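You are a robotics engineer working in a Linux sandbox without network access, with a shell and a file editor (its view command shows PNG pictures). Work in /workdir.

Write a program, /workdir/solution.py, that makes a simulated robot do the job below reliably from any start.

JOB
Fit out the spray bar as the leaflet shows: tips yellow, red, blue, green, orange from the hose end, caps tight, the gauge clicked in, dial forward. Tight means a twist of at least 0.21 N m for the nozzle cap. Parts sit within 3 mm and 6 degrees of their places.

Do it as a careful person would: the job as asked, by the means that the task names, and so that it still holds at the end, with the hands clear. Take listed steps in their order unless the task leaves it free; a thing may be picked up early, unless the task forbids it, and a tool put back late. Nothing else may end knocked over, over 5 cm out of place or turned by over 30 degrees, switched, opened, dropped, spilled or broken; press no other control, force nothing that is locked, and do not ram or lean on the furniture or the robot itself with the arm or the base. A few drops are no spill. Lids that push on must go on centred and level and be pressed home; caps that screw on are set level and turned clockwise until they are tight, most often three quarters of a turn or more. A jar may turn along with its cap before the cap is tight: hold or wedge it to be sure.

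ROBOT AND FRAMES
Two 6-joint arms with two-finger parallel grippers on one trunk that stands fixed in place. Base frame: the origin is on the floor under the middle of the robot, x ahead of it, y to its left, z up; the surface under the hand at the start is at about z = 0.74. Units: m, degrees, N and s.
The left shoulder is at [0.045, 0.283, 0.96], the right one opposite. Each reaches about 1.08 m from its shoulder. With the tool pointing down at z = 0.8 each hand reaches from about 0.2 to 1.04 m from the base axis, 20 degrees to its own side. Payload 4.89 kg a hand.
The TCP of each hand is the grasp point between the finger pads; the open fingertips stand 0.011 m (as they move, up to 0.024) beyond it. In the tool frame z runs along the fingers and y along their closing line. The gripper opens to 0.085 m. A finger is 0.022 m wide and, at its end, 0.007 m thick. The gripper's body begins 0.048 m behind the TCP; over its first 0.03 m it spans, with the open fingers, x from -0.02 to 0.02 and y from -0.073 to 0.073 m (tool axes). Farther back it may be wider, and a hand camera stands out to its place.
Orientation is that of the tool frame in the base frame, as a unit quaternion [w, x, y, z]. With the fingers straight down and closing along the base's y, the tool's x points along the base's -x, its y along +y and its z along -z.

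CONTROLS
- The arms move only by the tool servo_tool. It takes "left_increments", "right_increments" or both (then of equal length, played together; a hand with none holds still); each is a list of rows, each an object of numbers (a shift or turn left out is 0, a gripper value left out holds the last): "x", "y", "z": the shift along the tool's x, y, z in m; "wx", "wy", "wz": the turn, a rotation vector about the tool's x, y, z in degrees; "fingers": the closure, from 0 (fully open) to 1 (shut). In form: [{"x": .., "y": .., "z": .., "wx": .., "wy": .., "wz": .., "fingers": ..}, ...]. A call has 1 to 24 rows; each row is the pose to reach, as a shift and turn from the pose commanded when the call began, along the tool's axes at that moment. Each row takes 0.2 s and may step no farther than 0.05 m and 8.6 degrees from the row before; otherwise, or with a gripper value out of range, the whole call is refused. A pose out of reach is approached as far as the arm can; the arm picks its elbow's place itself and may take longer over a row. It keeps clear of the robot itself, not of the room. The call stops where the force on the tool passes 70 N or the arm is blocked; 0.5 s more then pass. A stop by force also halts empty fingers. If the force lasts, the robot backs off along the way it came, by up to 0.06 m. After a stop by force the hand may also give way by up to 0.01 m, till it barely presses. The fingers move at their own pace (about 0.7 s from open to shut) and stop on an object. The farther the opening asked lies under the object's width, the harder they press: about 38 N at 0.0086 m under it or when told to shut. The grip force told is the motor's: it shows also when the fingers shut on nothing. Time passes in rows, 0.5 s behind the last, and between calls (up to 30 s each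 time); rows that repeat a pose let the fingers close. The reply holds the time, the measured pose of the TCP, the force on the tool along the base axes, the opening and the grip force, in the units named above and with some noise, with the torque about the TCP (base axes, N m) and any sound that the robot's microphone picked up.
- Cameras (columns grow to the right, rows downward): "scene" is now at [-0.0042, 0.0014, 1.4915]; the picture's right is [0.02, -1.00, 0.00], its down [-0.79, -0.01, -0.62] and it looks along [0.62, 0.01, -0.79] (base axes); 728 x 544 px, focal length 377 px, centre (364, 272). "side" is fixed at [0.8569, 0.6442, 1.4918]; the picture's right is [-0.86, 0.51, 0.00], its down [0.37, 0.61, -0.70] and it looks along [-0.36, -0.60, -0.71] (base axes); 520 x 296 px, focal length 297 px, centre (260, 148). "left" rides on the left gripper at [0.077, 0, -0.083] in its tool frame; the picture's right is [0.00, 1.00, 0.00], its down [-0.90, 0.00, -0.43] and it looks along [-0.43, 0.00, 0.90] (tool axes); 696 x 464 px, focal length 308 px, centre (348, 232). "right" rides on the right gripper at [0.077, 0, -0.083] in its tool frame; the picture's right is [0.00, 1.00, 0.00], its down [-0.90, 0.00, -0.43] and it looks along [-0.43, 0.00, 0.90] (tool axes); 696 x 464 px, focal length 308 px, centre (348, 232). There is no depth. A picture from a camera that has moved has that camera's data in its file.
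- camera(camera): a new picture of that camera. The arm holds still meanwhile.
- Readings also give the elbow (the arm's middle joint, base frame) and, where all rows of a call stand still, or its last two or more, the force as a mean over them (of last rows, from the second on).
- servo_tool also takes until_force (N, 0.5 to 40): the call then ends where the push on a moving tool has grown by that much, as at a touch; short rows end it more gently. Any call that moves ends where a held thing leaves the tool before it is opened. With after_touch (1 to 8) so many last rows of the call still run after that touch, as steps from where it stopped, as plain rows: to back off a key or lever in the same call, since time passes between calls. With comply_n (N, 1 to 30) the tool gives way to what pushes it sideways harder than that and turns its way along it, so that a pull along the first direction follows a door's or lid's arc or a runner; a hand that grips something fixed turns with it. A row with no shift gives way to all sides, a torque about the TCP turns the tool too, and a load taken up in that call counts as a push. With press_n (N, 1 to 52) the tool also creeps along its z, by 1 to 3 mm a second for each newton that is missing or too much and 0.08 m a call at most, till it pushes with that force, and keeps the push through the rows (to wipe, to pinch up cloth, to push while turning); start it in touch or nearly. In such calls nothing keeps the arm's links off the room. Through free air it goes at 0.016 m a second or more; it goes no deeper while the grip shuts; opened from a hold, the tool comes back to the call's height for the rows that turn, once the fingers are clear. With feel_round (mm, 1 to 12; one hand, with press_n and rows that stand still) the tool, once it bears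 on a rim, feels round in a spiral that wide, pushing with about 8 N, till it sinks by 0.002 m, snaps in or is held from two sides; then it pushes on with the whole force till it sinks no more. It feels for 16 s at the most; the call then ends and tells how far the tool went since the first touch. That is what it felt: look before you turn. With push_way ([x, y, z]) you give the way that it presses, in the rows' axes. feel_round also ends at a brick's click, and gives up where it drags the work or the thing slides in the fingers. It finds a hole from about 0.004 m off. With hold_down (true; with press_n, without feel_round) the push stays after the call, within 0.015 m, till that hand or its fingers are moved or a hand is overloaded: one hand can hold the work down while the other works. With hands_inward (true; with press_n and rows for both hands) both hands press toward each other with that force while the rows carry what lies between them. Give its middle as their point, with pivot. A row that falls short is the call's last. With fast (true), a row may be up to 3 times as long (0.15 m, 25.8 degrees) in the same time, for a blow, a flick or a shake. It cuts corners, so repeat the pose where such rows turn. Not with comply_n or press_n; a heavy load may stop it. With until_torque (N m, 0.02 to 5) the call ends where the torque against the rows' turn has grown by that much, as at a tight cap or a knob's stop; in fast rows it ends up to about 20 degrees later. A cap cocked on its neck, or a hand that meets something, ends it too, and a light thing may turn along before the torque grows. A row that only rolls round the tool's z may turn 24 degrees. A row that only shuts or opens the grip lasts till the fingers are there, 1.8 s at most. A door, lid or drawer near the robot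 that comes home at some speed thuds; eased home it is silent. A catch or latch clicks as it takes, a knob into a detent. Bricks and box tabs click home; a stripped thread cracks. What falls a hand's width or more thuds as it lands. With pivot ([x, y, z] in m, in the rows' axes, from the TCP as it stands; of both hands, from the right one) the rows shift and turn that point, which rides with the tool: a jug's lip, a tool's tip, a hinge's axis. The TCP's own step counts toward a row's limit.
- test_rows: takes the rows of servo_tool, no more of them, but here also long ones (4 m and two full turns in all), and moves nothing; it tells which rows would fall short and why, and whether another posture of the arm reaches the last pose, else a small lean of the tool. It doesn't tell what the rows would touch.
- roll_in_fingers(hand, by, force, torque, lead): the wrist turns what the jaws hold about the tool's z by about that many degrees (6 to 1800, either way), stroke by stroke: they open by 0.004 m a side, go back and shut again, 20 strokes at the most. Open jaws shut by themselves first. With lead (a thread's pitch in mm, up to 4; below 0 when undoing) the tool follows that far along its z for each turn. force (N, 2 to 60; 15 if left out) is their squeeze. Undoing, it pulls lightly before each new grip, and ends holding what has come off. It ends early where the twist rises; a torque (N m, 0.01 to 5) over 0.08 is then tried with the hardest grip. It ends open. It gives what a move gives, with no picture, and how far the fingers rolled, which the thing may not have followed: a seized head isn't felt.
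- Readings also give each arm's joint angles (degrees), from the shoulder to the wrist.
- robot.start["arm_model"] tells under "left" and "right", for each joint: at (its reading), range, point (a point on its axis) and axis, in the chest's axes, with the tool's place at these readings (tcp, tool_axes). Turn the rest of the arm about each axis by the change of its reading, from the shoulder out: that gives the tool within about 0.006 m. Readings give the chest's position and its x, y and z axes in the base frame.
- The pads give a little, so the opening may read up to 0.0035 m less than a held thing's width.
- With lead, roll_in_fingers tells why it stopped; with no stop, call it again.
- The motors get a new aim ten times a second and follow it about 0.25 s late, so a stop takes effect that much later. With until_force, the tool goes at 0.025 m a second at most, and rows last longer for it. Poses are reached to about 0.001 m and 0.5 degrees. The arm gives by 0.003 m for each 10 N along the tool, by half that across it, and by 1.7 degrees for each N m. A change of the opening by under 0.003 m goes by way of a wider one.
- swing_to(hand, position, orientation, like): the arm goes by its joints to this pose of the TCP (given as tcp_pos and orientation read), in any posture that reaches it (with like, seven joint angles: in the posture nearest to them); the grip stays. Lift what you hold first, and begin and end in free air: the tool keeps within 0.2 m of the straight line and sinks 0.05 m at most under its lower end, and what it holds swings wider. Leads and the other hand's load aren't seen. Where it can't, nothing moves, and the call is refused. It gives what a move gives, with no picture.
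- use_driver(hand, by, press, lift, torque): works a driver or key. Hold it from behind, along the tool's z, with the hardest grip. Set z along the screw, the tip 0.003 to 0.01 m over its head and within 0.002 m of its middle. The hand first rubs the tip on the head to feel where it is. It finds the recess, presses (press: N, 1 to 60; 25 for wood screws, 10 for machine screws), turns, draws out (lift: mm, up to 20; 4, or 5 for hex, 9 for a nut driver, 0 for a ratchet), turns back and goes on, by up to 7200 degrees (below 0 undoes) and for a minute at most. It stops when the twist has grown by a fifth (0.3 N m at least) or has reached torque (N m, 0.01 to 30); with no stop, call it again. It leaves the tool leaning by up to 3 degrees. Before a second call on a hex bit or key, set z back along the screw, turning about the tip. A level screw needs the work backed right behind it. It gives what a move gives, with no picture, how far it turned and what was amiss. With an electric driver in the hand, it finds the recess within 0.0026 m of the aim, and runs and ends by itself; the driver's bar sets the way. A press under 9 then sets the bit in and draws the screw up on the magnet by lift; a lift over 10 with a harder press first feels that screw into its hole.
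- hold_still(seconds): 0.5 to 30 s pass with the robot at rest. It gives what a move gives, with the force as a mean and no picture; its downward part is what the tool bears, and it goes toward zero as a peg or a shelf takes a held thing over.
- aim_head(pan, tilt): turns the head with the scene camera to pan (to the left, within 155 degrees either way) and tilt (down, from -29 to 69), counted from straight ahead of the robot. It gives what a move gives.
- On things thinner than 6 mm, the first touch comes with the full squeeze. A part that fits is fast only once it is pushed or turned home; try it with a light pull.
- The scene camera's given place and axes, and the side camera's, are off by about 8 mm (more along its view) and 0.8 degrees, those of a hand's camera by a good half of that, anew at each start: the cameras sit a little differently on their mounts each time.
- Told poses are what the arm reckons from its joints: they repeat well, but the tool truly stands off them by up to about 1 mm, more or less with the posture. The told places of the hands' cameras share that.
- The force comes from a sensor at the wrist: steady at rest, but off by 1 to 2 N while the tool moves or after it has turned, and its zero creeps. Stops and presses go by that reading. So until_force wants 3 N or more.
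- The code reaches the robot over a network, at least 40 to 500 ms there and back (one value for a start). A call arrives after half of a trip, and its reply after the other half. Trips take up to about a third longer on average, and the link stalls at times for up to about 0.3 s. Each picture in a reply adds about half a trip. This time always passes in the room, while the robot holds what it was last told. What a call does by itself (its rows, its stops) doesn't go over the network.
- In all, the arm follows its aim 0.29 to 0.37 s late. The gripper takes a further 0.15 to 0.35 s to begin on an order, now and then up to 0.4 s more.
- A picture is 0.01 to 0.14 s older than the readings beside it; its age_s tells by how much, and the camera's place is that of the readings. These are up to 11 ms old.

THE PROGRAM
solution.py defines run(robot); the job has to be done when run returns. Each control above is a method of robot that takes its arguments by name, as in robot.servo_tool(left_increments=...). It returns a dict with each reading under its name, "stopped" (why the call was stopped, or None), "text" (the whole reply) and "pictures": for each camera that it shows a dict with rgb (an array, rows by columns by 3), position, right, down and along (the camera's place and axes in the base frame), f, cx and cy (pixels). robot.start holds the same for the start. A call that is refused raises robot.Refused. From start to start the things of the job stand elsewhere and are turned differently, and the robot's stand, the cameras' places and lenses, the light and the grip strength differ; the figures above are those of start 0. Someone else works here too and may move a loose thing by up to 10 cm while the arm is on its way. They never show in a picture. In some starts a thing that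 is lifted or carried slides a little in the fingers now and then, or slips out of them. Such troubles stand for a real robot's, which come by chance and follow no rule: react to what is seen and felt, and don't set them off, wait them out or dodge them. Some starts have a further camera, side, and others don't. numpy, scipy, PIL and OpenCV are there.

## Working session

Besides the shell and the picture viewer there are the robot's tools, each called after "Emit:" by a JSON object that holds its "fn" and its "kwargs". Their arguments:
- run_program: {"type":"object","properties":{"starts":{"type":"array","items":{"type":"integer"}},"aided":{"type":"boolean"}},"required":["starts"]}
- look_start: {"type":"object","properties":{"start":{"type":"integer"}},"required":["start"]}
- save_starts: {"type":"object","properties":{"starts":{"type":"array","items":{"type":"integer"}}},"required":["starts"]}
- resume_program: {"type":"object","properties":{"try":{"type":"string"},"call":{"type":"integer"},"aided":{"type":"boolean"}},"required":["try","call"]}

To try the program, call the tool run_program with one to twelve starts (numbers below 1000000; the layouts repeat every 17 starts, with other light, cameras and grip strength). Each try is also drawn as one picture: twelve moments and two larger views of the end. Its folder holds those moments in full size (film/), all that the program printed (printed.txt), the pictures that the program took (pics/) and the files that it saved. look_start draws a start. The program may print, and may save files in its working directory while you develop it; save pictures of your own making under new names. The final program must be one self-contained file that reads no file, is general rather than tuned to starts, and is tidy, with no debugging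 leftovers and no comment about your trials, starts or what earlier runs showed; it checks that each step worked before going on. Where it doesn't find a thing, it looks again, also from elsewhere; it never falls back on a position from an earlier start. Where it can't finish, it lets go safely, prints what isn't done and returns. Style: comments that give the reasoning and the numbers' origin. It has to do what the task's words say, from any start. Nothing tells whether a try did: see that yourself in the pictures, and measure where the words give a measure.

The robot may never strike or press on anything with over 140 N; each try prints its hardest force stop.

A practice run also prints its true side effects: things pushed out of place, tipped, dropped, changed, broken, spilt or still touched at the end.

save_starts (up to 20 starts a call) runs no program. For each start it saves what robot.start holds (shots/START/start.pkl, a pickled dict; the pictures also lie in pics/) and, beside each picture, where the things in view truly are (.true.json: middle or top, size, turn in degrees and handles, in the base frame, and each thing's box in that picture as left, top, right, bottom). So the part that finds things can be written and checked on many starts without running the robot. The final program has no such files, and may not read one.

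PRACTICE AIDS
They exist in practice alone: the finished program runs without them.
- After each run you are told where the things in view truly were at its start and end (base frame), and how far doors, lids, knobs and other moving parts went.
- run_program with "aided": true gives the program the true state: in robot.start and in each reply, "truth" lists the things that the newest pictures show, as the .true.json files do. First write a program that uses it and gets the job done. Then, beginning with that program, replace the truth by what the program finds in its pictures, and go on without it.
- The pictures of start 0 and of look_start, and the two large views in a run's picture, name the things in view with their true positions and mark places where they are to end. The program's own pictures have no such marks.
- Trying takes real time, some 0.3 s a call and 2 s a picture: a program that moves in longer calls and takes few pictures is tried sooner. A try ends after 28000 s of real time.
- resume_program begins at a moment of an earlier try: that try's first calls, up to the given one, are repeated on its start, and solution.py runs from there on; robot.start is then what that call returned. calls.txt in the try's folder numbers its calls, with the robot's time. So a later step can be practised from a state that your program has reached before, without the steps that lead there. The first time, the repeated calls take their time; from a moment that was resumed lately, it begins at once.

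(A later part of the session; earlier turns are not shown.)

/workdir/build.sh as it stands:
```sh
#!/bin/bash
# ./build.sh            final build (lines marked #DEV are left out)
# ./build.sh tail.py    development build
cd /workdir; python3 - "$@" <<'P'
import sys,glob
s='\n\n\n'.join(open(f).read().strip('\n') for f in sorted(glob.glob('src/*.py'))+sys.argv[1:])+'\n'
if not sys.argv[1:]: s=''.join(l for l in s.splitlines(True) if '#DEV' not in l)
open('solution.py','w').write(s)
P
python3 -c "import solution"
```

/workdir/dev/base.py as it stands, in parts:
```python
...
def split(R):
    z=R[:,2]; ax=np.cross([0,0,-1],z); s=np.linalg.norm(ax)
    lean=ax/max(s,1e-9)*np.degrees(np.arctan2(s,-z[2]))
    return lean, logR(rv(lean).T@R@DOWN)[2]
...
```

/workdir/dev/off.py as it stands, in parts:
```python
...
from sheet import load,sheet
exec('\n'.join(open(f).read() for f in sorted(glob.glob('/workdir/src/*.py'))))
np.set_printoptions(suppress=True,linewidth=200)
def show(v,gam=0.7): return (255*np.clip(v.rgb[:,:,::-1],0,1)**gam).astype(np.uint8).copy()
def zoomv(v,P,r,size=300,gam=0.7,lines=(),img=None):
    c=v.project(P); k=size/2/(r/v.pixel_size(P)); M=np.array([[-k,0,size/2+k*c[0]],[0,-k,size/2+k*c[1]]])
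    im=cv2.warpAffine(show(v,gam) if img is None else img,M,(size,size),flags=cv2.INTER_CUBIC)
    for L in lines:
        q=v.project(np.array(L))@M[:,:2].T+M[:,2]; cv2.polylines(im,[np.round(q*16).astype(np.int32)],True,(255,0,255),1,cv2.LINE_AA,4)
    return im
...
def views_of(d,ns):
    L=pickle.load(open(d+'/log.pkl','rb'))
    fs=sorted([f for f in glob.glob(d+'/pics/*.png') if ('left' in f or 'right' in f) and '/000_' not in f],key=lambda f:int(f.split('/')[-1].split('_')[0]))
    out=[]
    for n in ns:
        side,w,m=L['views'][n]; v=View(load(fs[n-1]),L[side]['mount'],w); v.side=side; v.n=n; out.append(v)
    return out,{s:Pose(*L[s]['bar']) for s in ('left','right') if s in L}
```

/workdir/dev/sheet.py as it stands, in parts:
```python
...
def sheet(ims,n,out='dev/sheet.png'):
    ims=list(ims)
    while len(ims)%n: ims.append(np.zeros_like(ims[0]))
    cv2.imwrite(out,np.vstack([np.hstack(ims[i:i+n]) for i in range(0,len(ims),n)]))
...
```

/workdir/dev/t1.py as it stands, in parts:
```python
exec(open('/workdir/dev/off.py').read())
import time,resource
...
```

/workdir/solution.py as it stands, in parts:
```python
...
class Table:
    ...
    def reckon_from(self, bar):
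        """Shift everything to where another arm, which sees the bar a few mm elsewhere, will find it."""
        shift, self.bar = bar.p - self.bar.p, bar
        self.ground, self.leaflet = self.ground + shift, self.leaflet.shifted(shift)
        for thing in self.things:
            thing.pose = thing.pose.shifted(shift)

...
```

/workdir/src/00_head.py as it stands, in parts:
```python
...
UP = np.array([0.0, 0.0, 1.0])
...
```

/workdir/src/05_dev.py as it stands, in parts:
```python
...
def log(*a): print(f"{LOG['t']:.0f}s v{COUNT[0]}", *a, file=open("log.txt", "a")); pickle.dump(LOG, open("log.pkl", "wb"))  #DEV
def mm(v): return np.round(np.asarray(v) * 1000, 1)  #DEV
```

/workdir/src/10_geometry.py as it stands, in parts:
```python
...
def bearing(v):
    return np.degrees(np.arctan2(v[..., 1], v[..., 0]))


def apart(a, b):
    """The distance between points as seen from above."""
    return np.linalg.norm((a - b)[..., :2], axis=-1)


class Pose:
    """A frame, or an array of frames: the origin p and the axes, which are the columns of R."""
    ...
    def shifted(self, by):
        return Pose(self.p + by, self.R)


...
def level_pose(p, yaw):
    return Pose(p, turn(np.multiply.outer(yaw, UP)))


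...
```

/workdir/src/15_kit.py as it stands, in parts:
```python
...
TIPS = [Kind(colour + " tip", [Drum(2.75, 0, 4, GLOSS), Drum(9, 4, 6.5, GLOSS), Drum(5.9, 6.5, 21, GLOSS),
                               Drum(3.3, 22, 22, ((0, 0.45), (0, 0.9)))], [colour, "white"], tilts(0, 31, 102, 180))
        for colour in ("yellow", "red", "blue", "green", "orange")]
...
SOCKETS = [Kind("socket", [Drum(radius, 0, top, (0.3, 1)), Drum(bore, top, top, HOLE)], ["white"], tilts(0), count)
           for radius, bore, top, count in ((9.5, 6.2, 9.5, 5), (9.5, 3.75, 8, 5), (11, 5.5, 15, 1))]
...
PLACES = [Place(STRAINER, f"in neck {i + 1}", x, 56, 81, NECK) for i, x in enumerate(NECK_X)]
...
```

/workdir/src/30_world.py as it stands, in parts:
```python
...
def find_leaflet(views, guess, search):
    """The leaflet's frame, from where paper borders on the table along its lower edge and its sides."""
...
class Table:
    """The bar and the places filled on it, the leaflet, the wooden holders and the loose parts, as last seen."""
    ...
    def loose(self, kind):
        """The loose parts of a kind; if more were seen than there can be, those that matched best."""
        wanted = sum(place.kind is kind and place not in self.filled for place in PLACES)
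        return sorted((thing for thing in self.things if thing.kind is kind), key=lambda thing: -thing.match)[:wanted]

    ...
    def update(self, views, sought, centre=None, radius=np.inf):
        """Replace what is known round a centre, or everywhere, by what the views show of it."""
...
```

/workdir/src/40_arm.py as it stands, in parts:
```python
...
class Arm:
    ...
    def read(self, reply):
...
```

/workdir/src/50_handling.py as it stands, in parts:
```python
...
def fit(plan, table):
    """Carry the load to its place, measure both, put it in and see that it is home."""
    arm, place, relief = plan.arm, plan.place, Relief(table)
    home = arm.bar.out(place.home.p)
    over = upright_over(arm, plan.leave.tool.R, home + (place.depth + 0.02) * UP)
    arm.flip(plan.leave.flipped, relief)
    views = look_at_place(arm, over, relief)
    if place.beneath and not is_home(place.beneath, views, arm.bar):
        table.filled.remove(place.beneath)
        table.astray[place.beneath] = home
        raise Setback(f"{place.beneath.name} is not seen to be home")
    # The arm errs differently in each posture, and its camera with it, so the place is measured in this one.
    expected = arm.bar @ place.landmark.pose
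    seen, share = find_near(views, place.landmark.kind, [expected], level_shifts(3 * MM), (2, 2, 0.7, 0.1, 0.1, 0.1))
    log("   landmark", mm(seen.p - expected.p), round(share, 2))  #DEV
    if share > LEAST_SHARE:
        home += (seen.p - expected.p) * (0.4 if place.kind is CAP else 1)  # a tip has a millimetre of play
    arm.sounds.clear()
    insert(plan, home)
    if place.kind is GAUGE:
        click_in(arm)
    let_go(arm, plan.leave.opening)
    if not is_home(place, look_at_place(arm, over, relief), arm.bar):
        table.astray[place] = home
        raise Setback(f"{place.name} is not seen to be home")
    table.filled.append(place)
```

```bash
cd /workdir && cat > dev/sb.sh <<'E'
#!/bin/bash
# setbacks with context: dev/sb.sh RUN [lines before]
for d in /workdir/runs/$1_start*; do echo "#### $d $(tail -1 $d/log.txt)"; python3 - $d ${2:-3} <<'P'
import sys
L=open(sys.argv[1]+'/log.txt').read().split('\n'); n=int(sys.argv[2]); last=-9
for i,l in enumerate(L):
    if 'SETBACK' in l and 'no way there' not in l and not ('cap on' in l and 'seen to be home' in l and 0):
        for j in range(max(last+1,i-n),i+1): print(' '.join(L[j].replace('stopped in row','row').replace('the force on the tool change','').split())[:170])
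        last=i
P
done
E
chmod +x dev/sb.sh; dev/sb.sh 020 2 | grep -v "SETBACK the cap on neck . is not seen" | grep -v "insert (0, 0)"
```

```text
#### /workdir/runs/020_start0 1936s v183 END 10 238.283016244
#### /workdir/runs/020_start1 80s v20 height True 0.2
#### /workdir/runs/020_start11 1951s v201 END 5 299.895719327
498s v82 plan left c22.5 w18 o-4 d4.0 take c5.5 lean18 op28 leave c6.8 lean60 DOWN
535s v83 pregrasp [ 2.1 -0.7 -0. ] 0.23
535s v83 SETBACK the yellow tip is no longer where it was seen
571s v87 inspect 0.08 [ 6.9 -29.4 -0. ] at [605.8 134.3 751.7] tilt 180 0.77
571s v87 inspect 0.2 [ 6.9 -29.4 -0. ] at [605.8 134.3 751.7] tilt 180 0.77
571s v87 SETBACK the yellow tip is no longer where it was seen
1657s v187 home? the cap on neck 2 0.39 0.79 [ 0.1 0.1 -0.9] 0
#### /workdir/runs/020_start12 1932s v172 END 13 248.614243237
249s v53 refit [ 0.2 -0.2 -0.7]
256s v53 gripped 0.0 [ 0.4 0.1 -0.6] [0. 0.2 0.5]
257s v53 SETBACK the fingers did not close on the strainer as planned
273s v57 inspect 0.08 [71.9 -6.7 -6.8] at [771. 157.3 747.5] tilt 82 0.79
273s v57 inspect 0.2 [71.9 -6.7 -6.8] at [771. 157.3 747.5] tilt 82 0.79
273s v57 SETBACK the strainer is no longer where it was seen
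#### /workdir/runs/020_start2 1910s v209 END 5 208.987108548
396s v72 plan right c0.3 w18 o0 d6.0 take c0.0 lean0 op28 leave c0.3 lean0
411s v73 pregrasp [0. 0. 0.] 0.0
411s v73 SETBACK the strainer is no longer where it was seen
425s v77 inspect 0.08 [ 67.5 -61.4 -6.7] at [881.6 -88. 748.2] tilt 82 0.83
425s v77 inspect 0.2 [ 67.5 -61.4 -6.7] at [881.6 -88. 748.2] tilt 82 0.83
425s v77 SETBACK the strainer is no longer where it was seen
1410s v177 home? the cap on neck 1 0.36 0.78 [-0.1 -0.4 0.8] 0
1591s v191 home? the cap on neck 2 0.34 0.88 [ 0.1 0.1 -0.3] 0
1779s v205 home? the cap on neck 3 0.24 0.8 [ 0.3 0.3 -0.9] 0
#### /workdir/runs/020_start3 1969s v173 END 13 267.218746447
#### /workdir/runs/020_start5 1867s v209 END 0 202.352966411
116s v32 plan left c0.3 w18 o0 d6.0 take c0.0 lean0 op28 leave c0.3 lean0
129s v33 pregrasp [ 0. -0. 0.] 0.0
129s v33 SETBACK the strainer is no longer where it was seen
146s v37 inspect 0.08 [ 35.7 -36.3 -0. ] at [667.3 362.6 753.7] tilt 0 0.89
146s v37 inspect 0.2 [ 35.7 -36.3 -0. ] at [667.3 362.6 753.7] tilt 0 0.89
146s v37 SETBACK the strainer is no longer where it was seen
918s v147 home? the cap on neck 1 0.38 0.84 [ 0.3 0.1 -0.6] 0
1105s v161 home? the cap on neck 2 0.38 0.74 [-0.2 -0. -0.2] 0
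1290s v175 home? the cap on neck 3 0.39 0.74 [-0.2 -0.4 -0.1] 0
#### /workdir/runs/020_start6 2034s v264 END 6 282.9850903
205s v39 home? the strainer in neck 1 0.04 0.37 [-0.2 2.5 0.2] 0
205s v39 SETBACK the strainer in neck 1 is not seen to be home
1503s v203 home? the cap on neck 1 0.32 0.66 [-0.4 0.6 -1.4] 0
1648s v211 plan left c1.2 w31 o0 d6.5 take c0.0 lean0 op40 leave c1.2 lean0
1661s v212 pregrasp [-0. -0. -0.] 0.01
1661s v212 SETBACK the cap is no longer where it was seen
1679s v216 inspect 0.08 [35.6 41.6 0. ] at [751.4 572.9 746.3] tilt 0 0.85
1679s v216 inspect 0.2 [35.6 41.6 0. ] at [751.4 572.9 746.3] tilt 0 0.85
1679s v216 SETBACK the cap is no longer where it was seen
1742s v226 home? the cap on neck 2 0.37 0.8 [-0.1 0.6 -1.4] 0
1879s v246 insert (-6, 0) [ 6.1 -1.5 16.4] [ 0. -0.2 0.1]
1880s v247 held [-0.2 0. 0. ] foot [-0.3 0. 0. ] [-0. -0.2 0. ] 0.66 33.1
1880s v247 SETBACK the cap would not go in
2011s v263 insert (-6, 0) [ 5.6 -1. 16.9] [-0.3 0.2 0.3]
2012s v264 held [-0.1 -0. 0. ] foot [-0.1 -0. 0. ] [-0. 0. 0.] 0.66 30.8
2012s v264 SETBACK the cap would not go in
#### /workdir/runs/020_start7 1907s v233 END 2 236.489252001
793s v132 plan left c1.2 w31 o0 d6.5 take c0.0 lean0 op40 leave c1.2 lean0
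802s v133 pregrasp [0. 0.5 0. ] 0.0
802s v133 SETBACK the cap is no longer where it was seen
819s v137 inspect 0.08 [ 37. -69. 0.] at [490.5 239.5 748.2] tilt 0 0.86
819s v137 inspect 0.2 [ 37. -69. 0.] at [490.5 239.5 748.2] tilt 0 0.86
819s v137 SETBACK the cap is no longer where it was seen
887s v147 home? the cap on neck 1 0.37 0.7 [ 0.1 0.2 -0.9] 0
1060s v161 home? the cap on neck 2 0.38 0.67 [ 0.1 -0. -0.7] 0
1248s v175 home? the cap on neck 3 0.39 0.65 [ 0. -0.5 -0.1] 0
1607s v199 home? the cap on neck 5 0.16 0.17 [ 1.9 -2.1 -0.7] 0
1809s v218 table -1.6 gap 0.8
1811s v218 gripped 22.4 [ 0.7 -0.7 -1.2] [ 0.8 -0.5 3. ]
1812s v218 SETBACK the fingers did not close on the cap as planned
1838s v222 plan left c15.3 w31 o0 d6.5 take c1.0 lean36 op40 leave c6.3 lean54 DOWN
1849s v223 pregrasp [ 2.7 -3.6 0. ] 0.27
1849s v223 SETBACK the cap is no longer where it was seen
1863s v227 plan left c15.3 w31 o0 d6.5 take c1.0 lean36 op40 leave c6.3 lean54 DOWN
1874s v228 pregrasp [ 2.4 -4.3 0. ] 0.29
1874s v228 SETBACK the cap is no longer where it was seen
1888s v232 plan left c15.3 w31 o0 d6.5 take c1.0 lean36 op40 leave c6.3 lean54 DOWN
1900s v233 pregrasp [ 2.9 -3.8 0. ] 0.29
1900s v233 SETBACK the cap is no longer where it was seen
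#### /workdir/runs/020_start9 1853s v216 END 0 202.188909569
676s v108 home? the blue tip on neck 3 0.82 0.77 [ 0.8 -0.3 -1.1] 0
676s v108 == the green tip on neck 4
691s v112 SETBACK the green tip is no longer where it was seen
708s v112 == the green tip on neck 4
770s v128 survey [('gau', 0.82), ('gre', 0.84), ('ora', 0.8), ('cap', 0.9), ('cap', 0.88), ('cap', 0.88), ('cap', 0.88), ('cap', 0.88)]
770s v128 SETBACK no green tip was at hand, so the table was looked over again
984s v158 home? the cap on neck 1 0.35 0.8 [ 0.1 0.3 -1. ] 0
1160s v172 home? the cap on neck 2 0.39 0.81 [ 0.1 0.4 -0.6] 0
```

```bash
cd /workdir && cat > dev/lg.sh <<'E'
#!/bin/bash
# dev/lg.sh RUNDIR from_s to_s
awk -v a=$2 -v b=$3 '{t=$1+0} t>=a&&t<=b' /workdir/runs/$1/log.txt | sed -e 's/stopped in row/row/; s/the force on the tool change[d]*//; s/  */ /g' | cut -c1-${4:-170}
E
chmod +x dev/lg.sh; echo S7; dev/lg.sh 020_start7 1540 1650; echo S6; dev/lg.sh 020_start6 175 260; dev/lg.sh 020_start6 1720 1810; echo S12; dev/lg.sh 020_start12 235 257
```

```text
S7
1557s v193 inspect 0.08 [ 0.9 0. -0. ] at [ 856. -344.6 749.4] tilt 0 0.9
1557s v193 plan right c1.4 w31 o-0 d6.5 take c0.1 lean12 op40 leave c1.3 lean12
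1570s v194 pregrasp [ 0. -0.2 0. ] 0.86
1570s v194 refit [ 0.1 0.1 -0.6]
1570s v194 refit [ 0.4 0.1 -0.6]
1578s v194 . row 13 (right hand): None [ 0.8534 -0.3468 0.7644] [ 0.1 -0.3 0.5] 0.0399
1578s v194 table -1.1 gap 1.3
1579s v194 gripped 32.0 [-0.5 -0.2 -1.5] [1.4 0.7 2.3]
1588s v196 home? the orange tip on neck 5 0.85 0.8 [ 0.6 -0.8 -1.3] 0
1588s v196 landmark [-1.2 -0.8 -0.7] 0.77
1591s v197 held [-1.1 -0. -0. ] foot [-1.1 -0. -0. ] [ 0. -0.2 -0. ] 0.84 32.0
1601s v197 . row 13 (right hand): None [ 0.659 -0.1271 0.8473] [-0.1 -0.2 0.5] 0.032
1601s v197 insert (0, 0) [ 0. -0.1 1.1] [-0.1 -0.2 0.5]
1607s v199 home? the cap on neck 5 0.16 0.17 [ 1.9 -2.1 -0.7] 0
1607s v199 SETBACK the cap on neck 5 is not seen to be home
1609s v199 == the cap on neck 5
1621s v203 home? the cap on neck 5 0.11 0.27 [ 2.5 -2.3 0.4] 0
1621s v203 perched cap [-25. 14.2 15.1] 90 0.35153264
1621s v203 == the cap on neck 5
S6
175s v35 landmark [ 0.1 0.3 -0.5] 0.79
177s v36 held [9.9 0.2 0. ] foot [10.1 0.3 0. ] [-0.1 0.3 0. ] 0.41 15.2
189s v37 held [12.1 0.1 -0. ] foot [ 8.4 0.1 -0.3] [-0. -7.9 0. ] 0.36 15.2
199s v37 insert (0, 0) [-0.1 0.3 6.3] [-0.2 -0.1 -0.2]
205s v39 home? the strainer in neck 1 0.04 0.37 [-0.2 2.5 0.2] 0
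205s v39 SETBACK the strainer in neck 1 is not seen to be home
207s v39 == the strainer in neck 1
221s v43 home? the strainer in neck 1 0.03 0.37 [-1.2 -2.4 0.1] 0
221s v43 perched strainer [-15.7 27.2 22.8] 82 0.37672913
221s v43 == the strainer in neck 1
242s v47 inspect 0.08 [-0.3 -0.1 -0. ] at [474.8 286.9 751.6] tilt 0 0.89
242s v47 plan left c0.3 w18 o0 d6.0 take c0.0 lean0 op28 leave c0.3 lean0
254s v48 pregrasp [ 0.6 -0.1 0. ] 0.69
254s v48 refit [ 0.2 -0. -0.9]
254s v48 refit [ 0.9 -0.1 -0.9]
1725s v223 home? the red tip on neck 2 0.84 0.65 [ 1.2 -0.2 -1.4] 0
1725s v223 landmark [-0.7 -1.1 -0.4] 0.63
1727s v224 held [0.1 0. 0. ] foot [0.1 0. 0. ] [0. 0. 0.] 0.73 32.8
1736s v224 . row 15 (left hand): None [0.6168 0.2197 0.8439] [ 0.2 -0.1 0.5] 0.0328
1736s v224 insert (0, 0) [ 0.6 0.5 -0.6] [ 0.2 -0.1 0.5]
1742s v226 home? the cap on neck 2 0.37 0.8 [-0.1 0.6 -1.4] 0
1742s v226 SETBACK the cap on neck 2 is not seen to be home
1744s v226 == the cap on neck 2
1757s v230 home? the cap on neck 2 0.38 0.81 [-0. 0. -0.9] 0
1757s v230 perched cap [ 0.3 -0.2 17.5] 180 0.507909
1757s v230 == the cap on neck 2
1785s v234 inspect 0.08 [ 0.2 1.1 -0. ] at [806.5 405.7 746.3] tilt 0 0.8
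1785s v234 plan left c1.2 w31 o0 d6.5 take c0.0 lean0 op40 leave c1.2 lean0
1796s v235 pregrasp [ 0.8 0.8 -0. ] 0.75
1796s v235 refit [ 0.4 0.2 -1. ]
1796s v235 refit [ 1.2 0.8 -1. ]
1804s v235 gripped 33.1 [0. 0. 0.7] [ 0.2 -0.1 0.7]
S12
249s v53 pregrasp [-0.2 -0.2 -0. ] 0.87
249s v53 refit [ 0.1 -0.1 -0.7]
249s v53 refit [ 0.2 -0.2 -0.7]
256s v53 gripped 0.0 [ 0.4 0.1 -0.6] [0. 0.2 0.5]
257s v53 SETBACK the fingers did not close on the strainer as planned
```

```bash
cd /workdir && cat > dev/vs.py <<'E'
# dev/vs.py RUNDIR view numbers... : crops round the fingers (or whole with -w)
import sys
exec(open('/workdir/dev/off.py').read())
a=sys.argv[1:]; whole='-w' in a; a=[x for x in a if x!='-w']; ims=[]
for x in a:
    if 'start' in x: d='/workdir/runs/'+x; continue
    v=views_of(d,[int(x)])[0][0]; im=show(v)
    im=cv2.resize(im,(480,320)) if whole else cv2.resize(im[110:370,198:498],None,fx=1.25,fy=1.25,interpolation=cv2.INTER_CUBIC)
    cv2.putText(im,d.split('start')[1]+':'+x,(3,15),0,.5,(0,255,255),1); ims.append(im)
n=3 if whole else 4
while len(ims)%n and len(ims)>n: ims.append(0*ims[0])
cv2.imwrite('/workdir/dev/sheet.png',np.vstack([np.hstack(ims[i:i+n]) for i in range(0,len(ims),n)]))
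E
python3 dev/vs.py 020_start7 197 198 199 200 020_start6 34 36 37 38; dev/lg.sh 020_start6 130 175; dev/lg.sh 020_start7 1621 1800 | head -30
```

```text
160s v33 pregrasp [0.3 0.1 0. ] 0.69
160s v33 refit [ 0.1 -0.1 -1. ]
160s v33 refit [ 0.6 -0.2 -1. ]
166s v33 gripped 17.2 [-0.4 -0.3 -0.4] [-0.3 0.5 0. ]
175s v35 landmark [ 0.1 0.3 -0.5] 0.79
1621s v203 home? the cap on neck 5 0.11 0.27 [ 2.5 -2.3 0.4] 0
1621s v203 perched cap [-25. 14.2 15.1] 90 0.35153264
1621s v203 == the cap on neck 5
1655s v207 inspect 0.08 [ 0.3 0.6 -0. ] at [767.7 29.2 755.7] tilt 90 0.75
1655s v207 plan right c3.9 w31 o-0 d6.5 take c0.2 lean5 op40 leave c3.8 lean90 FLIP
1668s v208 pregrasp [-0.4 -0.3 0. ] 0.89
1668s v208 refit [ 0.1 0.1 -1.1]
1668s v208 refit [ 0.1 0.2 -1.1]
1676s v208 gripped 32.7 [ 0.2 -0.2 -0.3] [ 0. -0.3 0.6]
1683s v208 swing None [-9.9, 0.1, 0.0, 126.7, 96.6, 30.1, -0.2] [ 453.7 -140.4 994.2]
1683s v208 SETBACK it found no way there; nothing moved
1702s v208 . row 12 (right hand): None [ 0.7664 -0.0489 0.7713] [-0.3 0. -0.3] 0.0327
1704s v208 == the cap on neck 5
1720s v212 inspect 0.08 [-0.3 -0. 1.2] at [766.6 -47.1 755.7] tilt 90 0.78
1720s v212 plan right c3.9 w31 o-0 d6.5 take c0.2 lean5 op40 leave c3.8 lean90 FLIP
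1729s v213 pregrasp [-0. -0.2 -0. ] 0.87
1729s v213 refit [ 0.2 -0. -0.9]
1729s v213 refit [ 0.3 0.1 -0.9]
1737s v213 gripped 32.7 [ 0.2 0.3 -0.5] [ 0.6 -0.5 -0.5]
1744s v213 swing None [-10.1, 0.0, 0.0, 127.0, 96.7, 30.0, -0.3] [ 453.7 -140.4 994.2]
1744s v213 SETBACK it found no way there; nothing moved
1764s v213 . row 12 (right hand): None [ 0.7657 -0.0513 0.7724] [ 0.8 -0.5 0.3] 0.0327
1766s v213 == the cap on neck 5
1785s v217 inspect 0.08 [-0.2 0. -1.4] at [765.8 -49.6 754.4] tilt 180 0.58
1785s v217 plan right c15.3 w31 o0 d6.5 take c1.0 lean36 op40 leave c6.3 lean54 DOWN
1800s v218 pregrasp [0. 1.7 0. ] 0.42
1800s v218 refit [ 0.1 -0.1 0.2]
1800s v218 refit [-0.1 0.3 0.2]
```

View /workdir/dev/sheet.png

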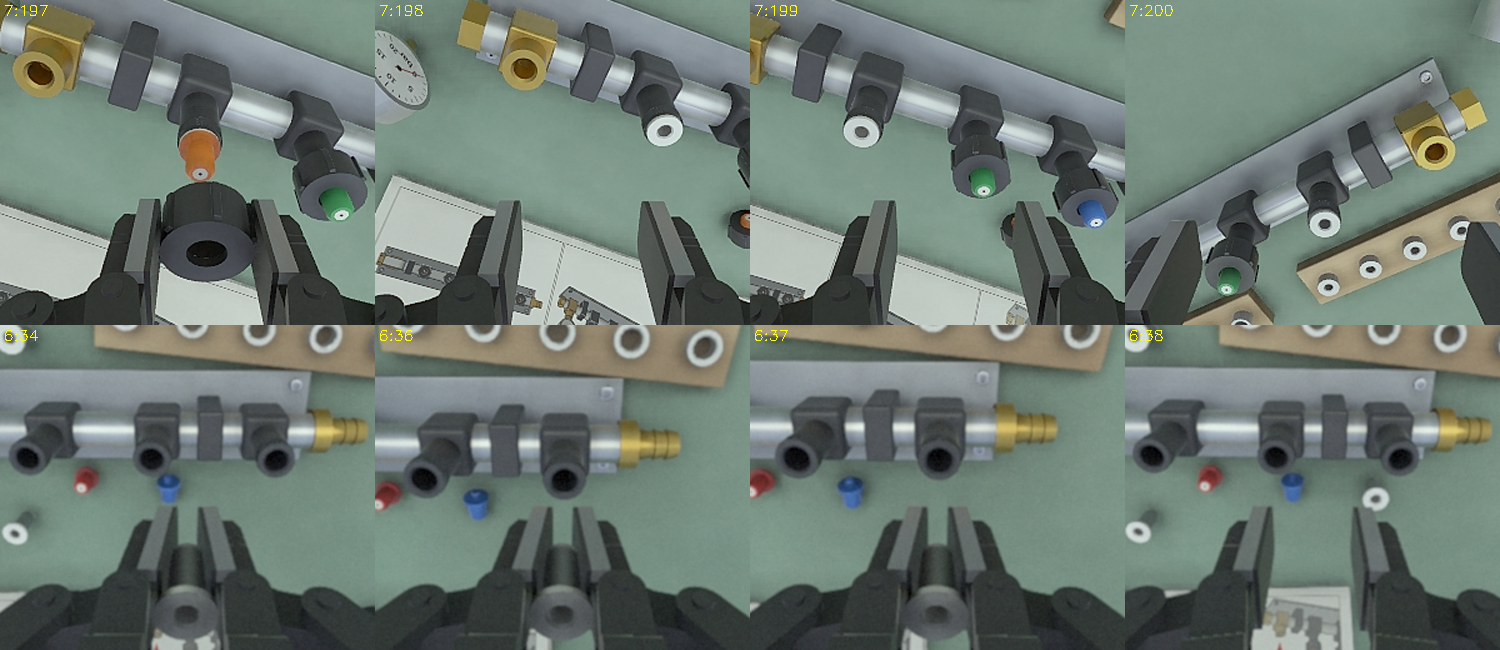

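```bash
cd /workdir && awk '$2>1590 && $2<1609' runs/020_start7/calls.txt | tr '\n' ';'; echo; awk '$2>1232 && $2<1249' runs/020_start7/calls.txt | tr '\n' ';'; echo;  awk '$2>1044 && $2<1061' runs/020_start7/calls.txt | tr '\n' ';'; echo; awk '$2>158 && $2<178' runs/020_start6/calls.txt | tr '\n' ';'; echo; dev/lg.sh 020_start7 1225 1250;  dev/lg.sh 020_start7 1390 1440; grep -h "held" runs/020_start*/log.txt | sed 's/  */ /g' | awk '{s=$0; gsub(/\[ */,"",s); split(s,a," "); if (a[4]>1.2||a[4]<-1.2) print}' 
```

```text
676 1590.7 s servo_tool;677 1590.9 s camera;678 1592.3 s servo_tool;679 1593.4 s servo_tool;680 1594.5 s servo_tool;681 1597.2 s servo_tool;682 1600.6 s servo_tool;683 1602.3 s servo_tool;684 1603.4 s servo_tool;685 1604.7 s servo_tool;686 1605.0 s camera;687 1606.9 s servo_tool;688 1607.1 s camera;689 1608.7 s servo_tool;
575 1232.8 s servo_tool;576 1233.1 s camera;577 1234.5 s servo_tool;578 1234.8 s camera;579 1236.2 s servo_tool;580 1239.0 s servo_tool;581 1242.5 s servo_tool;582 1244.0 s servo_tool;583 1245.0 s servo_tool;584 1246.3 s servo_tool;585 1246.5 s camera;586 1248.0 s servo_tool;587 1248.3 s camera;
525 1045.2 s servo_tool;526 1045.4 s camera;527 1046.7 s servo_tool;528 1047.7 s servo_tool;529 1050.5 s servo_tool;530 1054.2 s servo_tool;531 1055.8 s servo_tool;532 1056.9 s servo_tool;533 1058.2 s servo_tool;534 1058.5 s camera;535 1059.9 s servo_tool;536 1060.3 s camera;
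87 158.5 s servo_tool;88 159.6 s servo_tool;89 159.9 s camera;90 161.3 s servo_tool;91 164.6 s servo_tool;92 166.5 s servo_tool;93 168.9 s servo_tool;94 170.6 s servo_tool;95 172.5 s servo_tool;96 172.9 s camera;97 174.7 s servo_tool;98 175.1 s camera;99 176.8 s servo_tool;100 177.1 s camera;
1233s v172 home? the blue tip on neck 3 0.82 0.64 [-0.3 -0.3 -0.9] 0
1233s v172 landmark [-0.5 0.4 -0.5] 0.64
1234s v173 held [-0.3 0. 0. ] foot [-0.2 0. 0. ] [-0.1 0.2 0. ] 0.73 33.3
1242s v173 . row 14 (left hand): None [0.6646 0.0043 0.8455] [0.6 0.3 0.1] 0.0333
1242s v173 insert (0, 0) [ 0.5 -0.2 -0.5] [0.6 0.3 0.1]
1248s v175 home? the cap on neck 3 0.39 0.65 [ 0. -0.5 -0.1] 0
1248s v175 SETBACK the cap on neck 3 is not seen to be home
1250s v175 == the cap on neck 3
1403s v184 pregrasp [ 0.2 -0. -0. ] 0.83
1403s v184 refit [ 0.1 0. -0.7]
1403s v184 refit [ 0.5 -0. -0.7]
1412s v184 gripped 33.3 [-0. -0. -0.5] [0. 0.1 0.5]
1420s v186 home? the green tip on neck 4 0.84 0.81 [-0. -0.5 -1.2] 0
1420s v186 landmark [-0.8 -0.1 -0.6] 0.8
1421s v187 held [-0. 0.1 0. ] foot [-0. 0.1 0. ] [0.1 0.2 0. ] 0.79 33.3
1429s v187 . row 14 (right hand): None [ 0.6647 -0.06 0.8466] [-0.9 0.1 -0.4] 0.0333
1429s v187 insert (0, 0) [ 0.8 0.1 -0.2] [-0.9 0.1 -0.4]
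1436s v189 home? the cap on neck 4 0.4 0.75 [ 0. -0.4 -0.1] 0
1436s v189 == the cap on neck 4
177s v36 held [9.9 0.2 0. ] foot [10.1 0.3 0. ] [-0.1 0.3 0. ] 0.41 15.2
189s v37 held [12.1 0.1 -0. ] foot [ 8.4 0.1 -0.3] [-0. -7.9 0. ] 0.36 15.2
```

```bash
cd /workdir && grep -B3 "slipped\|not sit" runs/019_start6/log.txt | sed 's/  */ /g' | cut -c1-170; grep -c gripped runs/019_start6/log.txt; grep -B1 "no longer" runs/019_start6/log.txt | sed 's/  */ /g' | cut -c1-150 | head; for d in runs/020_start*; do echo $d $(grep -c gripped $d/log.txt); done; grep -h "table " runs/020_start*/log.txt | grep gap | awk '{printf "%s/%s ", $4, $6}'
```

```text
261s v47 . stopped in row 7 (left hand): the force on the tool changed None [0.6159 0.2199 0.866 ] [-0.6 -0.3 0.2] 0.0175
261s v47 insert (0, 0) [-0.8 0.4 26.9] [-0.6 -0.3 0.2]
262s v47 . stopped in row 3 (left hand): the held thing left the tool; None [0.6175 0.2198 0.8839] [ 0. -0.3 0. ] 0.0
262s v47 SETBACK the strainer has slipped out of the fingers
--
2023s v346 . stopped in row 7 (left hand): the force on the tool changed None [0.6161 0.2203 0.8589] [-0.2 0. 1. ] 0.0116
2023s v346 insert (2, 0) [-1.9 0.6 6.3] [-0.2 0. 1. ]
2024s v346 . stopped in row 3 (left hand): the held thing left the tool; None [0.6157 0.2202 0.8762] [-0.3 0. -0.4] 0.0
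2024s v346 SETBACK the red tip has slipped out of the fingers
--
2297s v388 table -1.7
2298s v388 gripped 11.6 [ 0.2 0.7 -2.5] [0.4 0.5 2. ]
2304s v388 . stopped in row 7 (left hand): the held thing left the tool; thud [0.5752 0.3163 0.9778] [ 2.1 1.5 -2.4] 0.0
2304s v388 SETBACK the blue tip has slipped out of the fingers
30
431s v67 inspect 0.2 [-81.4 110.2 -0.7] at [617.5 219.8 754. ] tilt 0 1.0
431s v67 SETBACK the strainer is no longer where it was seen
--
528s v76 inspect 0.2 [176.4 117.2 -0.7] at [617.5 219.8 754. ] tilt 0 1.0
528s v76 SETBACK the strainer is no longer where it was seen
--
2350s v392 inspect 0.2 [214.6 96. -27.6] at [806.4 406.5 749.4] tilt 0 0.7
2350s v392 SETBACK the cap is no longer where it was seen
--
2820s v434 == the green tip on neck 4
runs/020_start0 25
runs/020_start1 0
runs/020_start11 21
runs/020_start12 25
runs/020_start2 21
runs/020_start3 26
runs/020_start5 16
runs/020_start6 26
runs/020_start7 18
runs/020_start9 16
-1.0/1.0 -1.0/1.0 -0.9/1.0 -0.7/1.0 -1.0/1.0 -1.0/1.0 -0.9/1.0 -0.9/1.0 -1.2/1.0 -1.1/1.0 -0.7/1.0 -0.7/1.0 -0.8/1.0 -0.6/1.0 -0.8/1.0 -1.0/1.0 -0.5/1.0 -0.6/1.0 -0.5/1.0 -0.7/1.0 -0.6/1.0 -0.8/1.0 -0.6/1.0 -0.7/1.0 -0.7/1.0 -0.5/1.0 -0.9/1.0 -1.3/1.9 -1.4/2.0 -1.0/1.9 -1.5/2.0 -1.3/1.9 -1.1/1.9 -1.2/1.9 -1.1/1.9 -1.2/1.9 -1.2/2.0 -0.8/1.3 -0.2/1.0 -0.5/1.2 -0.2/1.2 -0.2/1.2 -0.4/1.2 0.0/1.2 -0.0/1.2 -0.5/1.2 0.2/1.3 -0.3/1.2 -0.5/1.2 -0.1/1.3 -1.1/1.3 -1.6/0.8 
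```

```bash
cd /workdir && cat > dev/stat.py <<'E'
import glob,re,sys,numpy as np
np.set_printoptions(suppress=True,precision=2,linewidth=200)
def vec(l,k=0): return np.array(re.findall(r'\[([^\]]*)\]',l)[k].split(),float)
for d in sorted(glob.glob(f'/workdir/runs/{sys.argv[1]}_start*')):
    rows=[];neck=[];cap=[];h=[];rf=0
    for l in open(d+'/log.txt'):
        if '==' in l: name=l; tb=0
        if 'height' in l: h.append(l.split()[-1])
        if 'refit' in l: rf=vec(l)[2]
        if ' table ' in l and 'gap' in l: tb=1
        if 'landmark' in l and ('strainer' in name or 'gauge' in name): neck.append(vec(l))
        if 'home? the cap' in l and float(l.split()[9])>.5: cap.append(vec(l))
        if ' held [' in l: held=vec(l)[0]
        if 'insert (0, 0)' in l and 'strainer' not in name and not tb and abs(vec(l)[2])<3: rows.append((rf,vec(l)[2],held))
    if rows: r=np.array(rows); print(d[-8:],h,len(r),'refit,land,held',r.mean(0),r.std(0),'land-refit',(r[:,1]-r[:,0]).mean().round(2),(r[:,1]-r[:,0]).std().round(2),'neck',np.abs(neck).max(0),'cap',np.abs(cap).max(0) if cap else '')
E
python3 dev/stat.py 020
cat > dev/t2.py <<'E'
exec(open('/workdir/dev/off.py').read())
views,bars=views_of('runs/020_start9',[109,110,111,112])
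P=np.array([.6625,-.1852,.751])
sheet([zoomv(v,P,0.06) for v in views])
t=Table(bars['right']); t.filled=PLACES[:8]
t.update(views,TIPS[3],P,0.08); print([(x.kind.name,mm(x.middle),round(x.match,2)) for x in t.things], t.leaflet.p)
E
python3 dev/t2.py; grep survey runs/020_start9/log.txt
```

```text
0_start0 ['0.2', '0.6'] 1 refit,land,held [-0.8 -0.5 -0.2] [0. 0. 0.] land-refit 0.3 0.0 neck [0.3 0.4 0.4] cap 
_start11 ['0.3', '0.1'] 6 refit,land,held [-0.65 -0.23 -0.13] [0.16 0.15 0.2 ] land-refit 0.42 0.2 neck [0.2 0.2 0.5] cap [0.2 0.1 0.9]
0_start2 ['0.2', '0.1'] 7 refit,land,held [-0.63 -0.51 -0.21] [0.21 0.3  0.23] land-refit 0.11 0.25 neck [0.2 0.4 0.2] cap [0.3 0.4 0.9]
0_start5 ['0.5', '0.0'] 11 refit,land,held [-0.35 -0.05 -0.05] [0.25 0.31 0.2 ] land-refit 0.3 0.37 neck [0.3 0.2 0.4] cap [0.3 0.4 0.8]
0_start6 ['0.8', '0.3'] 6 refit,land,held [-1.12 -0.8  -0.13] [0.35 0.44 0.32] land-refit 0.32 0.19 neck [0.7 0.3 0.5] cap [0.4 0.6 1.4]
0_start7 ['0.2', '0.6'] 9 refit,land,held [-0.71 -0.5  -0.37] [0.12 0.22 0.16] land-refit 0.21 0.17 neck [0.3 0.2 0.4] cap [0.2 0.5 0.9]
0_start9 ['0.1', '0.2'] 11 refit,land,held [-0.44 -0.33 -0.1 ] [0.23 0.3  0.26] land-refit 0.11 0.26 neck [0.3 0.2 0.4] cap [0.2 0.4 1. ]
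111s v28 survey [('gau', 0.8), ('yel', 0.8), ('yel', 0.53), ('red', 0.86), ('blu', 0.86), ('gre', 0.86), ('ora', 0.87), ('cap', 0.92), ('cap', 0.89), ('cap', 0.88), ('cap', 0.86), ('cap', 0.87), ('str', 0.9), ('str', 0.91), ('str', 0.9), ('str', 0.88), ('str', 0.87)]
770s v128 survey [('gau', 0.82), ('gre', 0.84), ('ora', 0.8), ('cap', 0.9), ('cap', 0.88), ('cap', 0.88), ('cap', 0.88), ('cap', 0.88)]Traceback (most recent call last):
  File "/workdir/dev/t2.py", line 4, in <module>
    sheet([zoomv(v,P,0.06) for v in views])
    ~~~~~^^^^^^^^^^^^^^^^^^^^^^^^^^^^^^^^^^
TypeError: sheet() missing 1 required positional argument: 'n'
```

View /workdir/dev/sheet.png

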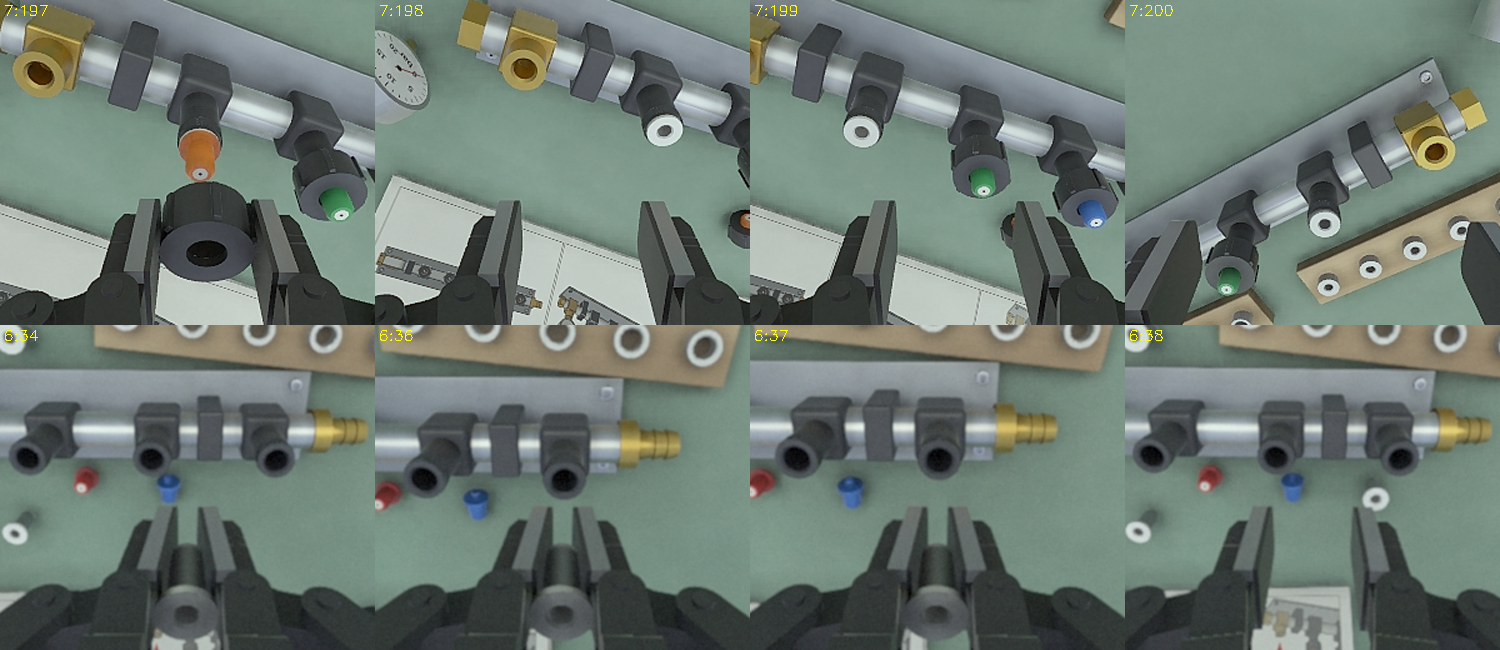

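```bash
cd /workdir && sed -i 's/for v in views\])$/for v in views],4)/' dev/t2.py && python3 dev/t2.py; sed -n 1,30p dev/sheet.py | grep -A6 "def sheet"
```

```text
[('green tip', array([ 662.5, -185.3,  750.6]), np.float32(0.87)), ('orange tip', array([ 642. , -111.4,  750.6]), np.float32(0.8)), ('strainer', array([ 611.3, -107.9,  771.1]), np.float32(0.53)), ('socket', array([ 610.5, -147.9,  755.6]), np.float32(0.94)), ('socket', array([ 609.9, -187.9,  755.6]), np.float32(0.92)), ('socket', array([ 609.2, -227.8,  755.6]), np.float32(0.92))] [0.8899 0.0663 0.7396]
def sheet(ims,n,out='dev/sheet.png'):
    ims=list(ims)
    while len(ims)%n: ims.append(np.zeros_like(ims[0]))
    cv2.imwrite(out,np.vstack([np.hstack(ims[i:i+n]) for i in range(0,len(ims),n)]))
import json
def load(f):
    c=json.load(open(f[:-4]+'.json'))
```

View /workdir/dev/sheet.png

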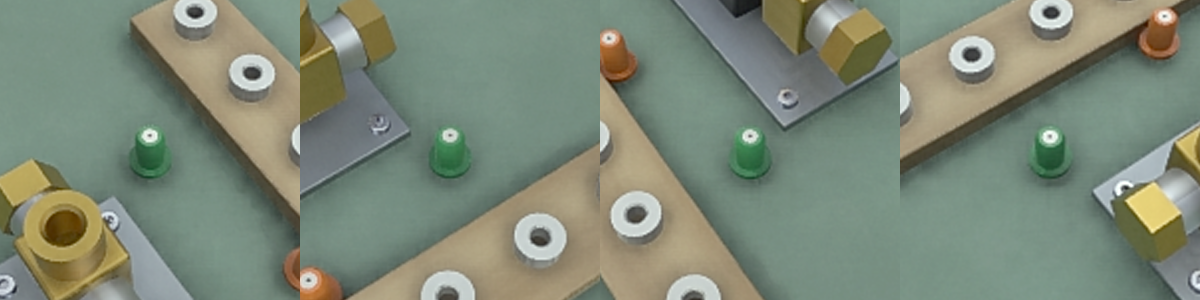

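```bash
cd /workdir && cat > dev/t2.py <<'E'
exec(open('/workdir/dev/off.py').read())
sv,bars=views_of('runs/020_start9',range(1,29))
t=Table(bars['right'].shifted(.0002*UP)); t.update(sv,None); del sv
views,bars=views_of('runs/020_start9',[109,110,111,112])
g=t.loose(TIPS[3])[0]; t.things.remove(g); print(mm(g.middle),t.leaflet.p)
t.filled=PLACES[:8]
_id=identify
def identify(s,k,spot,*a):
    x=_id(s,k,spot,*a); print('  ',k.name,mm(spot),x.kind.name,mm(x.middle),round(x.match,2)); return x
t.update(views,TIPS[3],g.middle,0.08); print([(x.kind.name,mm(x.middle),round(x.match,2)) for x in t.things if apart(x.middle,g.middle)<.1], t.leaflet.p)
E
python3 dev/t2.py
```

```text
[ 662.6 -185.1  750.8] [0.9059 0.0473 0.7398]
   gauge [ 610.5 -108.   739.8] gauge [ 611.1 -100.   750.3] 0.25
   gauge [ 607.2 -228.   739.8] gauge [ 614.9 -217.7  750.3] 0.28
   gauge [ 607.3 -189.   739.8] gauge [ 616.6 -176.2  750.3] 0.29
   gauge [ 607.4 -147.   739.8] gauge [ 606.9 -156.8  750.3] 0.26
   green tip [ 664.3 -186.1  739.8] green tip [ 662.5 -185.3  750.8] 0.87
   green tip [ 643.3 -174.1  739.8] green tip [ 632.9 -182.4  771.7] 0.16
   orange tip [ 643.5 -114.1  739.8] orange tip [ 642.  -111.5  750.8] 0.81
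   cap [637.5 -93.  739.8] cap [638.  -89.6 766.9] 0.32
   cap [ 610.5 -108.   739.8] cap [ 618.5 -112.4  772.4] 0.25
   cap [ 610.2 -228.   739.8] cap [ 619.6 -236.1  748.6] 0.29
   cap [ 610.4 -147.   739.8] cap [ 624.6 -147.7  753.6] 0.24
   cap [ 709.3 -174.2  739.8] cap [ 698.  -167.7  748.6] 0.35
   cap [ 610.3 -189.   739.8] cap [ 622.1 -184.   748.6] 0.26
   cap [ 739.3 -183.3  739.8] cap [ 732.9 -174.3  754.9] 0.35
   cap [ 640.5 -126.   739.8] cap [ 637.3 -131.8  766.9] 0.35
   strainer [ 604.5 -108.   739.8] socket [ 611.3 -107.9  755.8] 0.92
   strainer [ 604.4 -147.   739.8] socket [ 610.6 -147.9  755.8] 0.93
   strainer [ 604.3 -186.   739.8] socket [ 609.9 -187.8  755.8] 0.92
   strainer [ 604.2 -231.   739.8] socket [ 609.3 -227.7  755.8] 0.92
[('green tip', array([ 662.5, -185.3,  750.8]), np.float32(0.87)), ('orange tip', array([ 642. , -111.5,  750.8]), np.float32(0.81)), ('socket', array([ 611.3, -107.9,  755.8]), np.float32(0.92)), ('socket', array([ 610.6, -147.9,  755.8]), np.float32(0.93)), ('socket', array([ 609.9, -187.8,  755.8]), np.float32(0.92)), ('socket', array([ 609.3, -227.7,  755.8]), np.float32(0.92))] [0.9059 0.0473 0.7398]
```

```bash
cd /workdir && cat > dev/t3.py <<'E'
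exec(open('/workdir/dev/off.py').read())
import re
for d in sys.argv[1:]:
    d='runs/'+d
    sv,bars=views_of(d,range(1,29)); lf=find_leaflet(sv,bars['right']@Pose([0,.2,0]),0.3); del sv
    print(d,mm(lf.p),round(bearing(lf.R[:,0]),1))
    ns=sorted({int(l.split()[1][1:]) for l in open(d+'/log.txt') if ' inspect ' in l or 'SETBACK the green tip is no' in l})
    for n in ns[:22]:
        views,_=views_of(d,range(n-3,n+1)); new=find_leaflet(views,lf,0.11)
        if new is not lf: print(n,mm(new.p),round(bearing(new.R[:,0]),1))
        lf=new
E
python3 dev/t3.py 020_start9 020_start5
```

```text
runs/020_start9 [905.9  47.3 739.6] -91.6
runs/020_start5 [816.4 -56.4 740.3] -97.6
```

```bash
cd /workdir && cat > dev/t2.py <<'E'
exec(open('/workdir/dev/off.py').read())
views,bars=views_of('runs/020_start9',[109,110,111,112])
c=np.mean([v.tool.p for v in views],0); print(c,[mm(v.tool.p) for v in views],[v.width for v in views])
t=Table(bars['right'].shifted(.0002*UP)); t.filled=PLACES[:8]; t.leaflet=level_pose([.9059,.0473,.7398],-91.6)
v2,_=views_of('runs/020_start9',[99,100,101,102])
t.update(v2,TIPS[2],np.array([.6555,-.3193,.75]),0.08); print([(x.kind.name,mm(x.middle),round(x.match,2)) for x in t.things], t.leaflet.p)
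for r in (.08,.2):
  t.update(views,TIPS[3],c,r); print([(x.kind.name,mm(x.middle),round(float(x.match),2)) for x in t.things if x.kind not in SOCKETS], t.leaflet.p)
E
python3 dev/t2.py; awk '$2>675 && $2<712' runs/020_start9/calls.txt | tr '\n' ';'
```

```text
[ 0.6622 -0.1849  0.8787] [array([ 693.1, -139.2,  874.3]), array([ 618. , -153.3,  875.9]), array([ 630.1, -230.5,  874.7]), array([ 707.5, -216.8,  889.9])] [0.0852, 0.0852, 0.0852, 0.0852]
[('blue tip', array([ 655.5, -319.3,  750.8]), np.float32(0.89)), ('socket', array([ 730.4, -340.4,  759.3]), np.float32(0.88)), ('strainer', array([ 609.3, -227.7,  771.3]), np.float32(0.51))] [0.9059 0.0473 0.7398]
[('green tip', array([ 662.5, -185.3,  750.8]), 0.87), ('orange tip', array([ 642. , -111.5,  750.8]), 0.81), ('strainer', array([ 611.4, -107.8,  771.3]), 0.52), ('blue tip', array([ 655.5, -319.3,  750.8]), 0.89)] [0.9059 0.0473 0.7398]
[('gauge', array([ 830.1, -133.4,  775.8]), 0.58), ('green tip', array([ 662.5, -185.3,  750.8]), 0.87), ('orange tip', array([ 642. , -111.5,  750.8]), 0.81), ('cap', array([ 846.6, -296. ,  748.5]), 0.92), ('cap', array([813.1,   6.5, 748.6]), 0.92)] [0.9059 0.0473 0.7398]
353 676.2 s servo_tool;354 676.7 s camera;355 681.4 s servo_tool;356 683.5 s servo_tool;357 683.8 s camera;358 686.2 s servo_tool;359 686.5 s camera;360 688.7 s servo_tool;361 689.0 s camera;362 691.2 s servo_tool;363 691.5 s camera;364 707.5 s servo_tool;365 708.9 s servo_tool;366 709.9 s servo_tool;367 711.3 s servo_tool;
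```

```bash
cd /workdir && cat > dev/t2.py <<'E'
src=open('/workdir/dev/off.py').read().replace("open(f).read() for","open(f).read().replace('    return found if new > old + 4','    print(\"   leaflet\",round(old,1),round(new,1),mm(found.p),round(bearing(found.R[:,0])))\\n    return found if new > old + 4') for")
exec(src)
d='runs/020_start9'
sv,bars=views_of(d,range(1,29)); bars={'left':bars['left'].shifted(.0001*UP),'right':bars['right'].shifted(.0002*UP)}
t=Table(bars['right']); t.update(sv,None); del sv
for n in range(32,113,10):
    views,_=views_of(d,range(n-3,n+1)); t.reckon_from(bars[views[0].side]); t.leaflet=find_leaflet(views,t.leaflet,.11)
g=t.loose(TIPS[3]); print([(mm(x.middle),x.match) for x in t.things if x.kind is TIPS[3]])
E
python3 dev/t2.py; diff runs/020_start9/solution.py <(./build.sh dev/none.py; cat solution.py) | head; sed -n '/676s v108 ==/,+3p' runs/020_start9/log.txt
```

```text
   leaflet 35.5 204.8 [905.9  47.3 739.8] -92
   leaflet 0.9 1.9 [930.7  55.2 739.7] -84
   leaflet 34.6 34.6 [905.7  48.2 739.7] -92
   leaflet 33.6 32.2 [904.7 -17.8 739.7] -92
   leaflet 6.5 6.6 [903.7   5.2 739.7] -92
   leaflet 0.7 0.7 [898.9  17.3 739.8] -108
   leaflet 0.0 0.2 [782.7  22.2 739.7] -110
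   leaflet 0.0 4.5 [782.7  28.2 739.7] -112
   leaflet 3.0 3.3 [739.9   1.3 739.8] -134
   leaflet -1.6 5.3 [723.9   3.3 739.8] -129
[(array([ 662.6, -185.1,  750.8]), np.float32(0.8634846))]
676s v108 == the green tip on neck 4
691s v112 SETBACK the green tip is no longer where it was seen
708s v112 == the green tip on neck 4
770s v128 survey [('gau', 0.82), ('gre', 0.84), ('ora', 0.8), ('cap', 0.9), ('cap', 0.88), ('cap', 0.88), ('cap', 0.88), ('cap', 0.88)]
```

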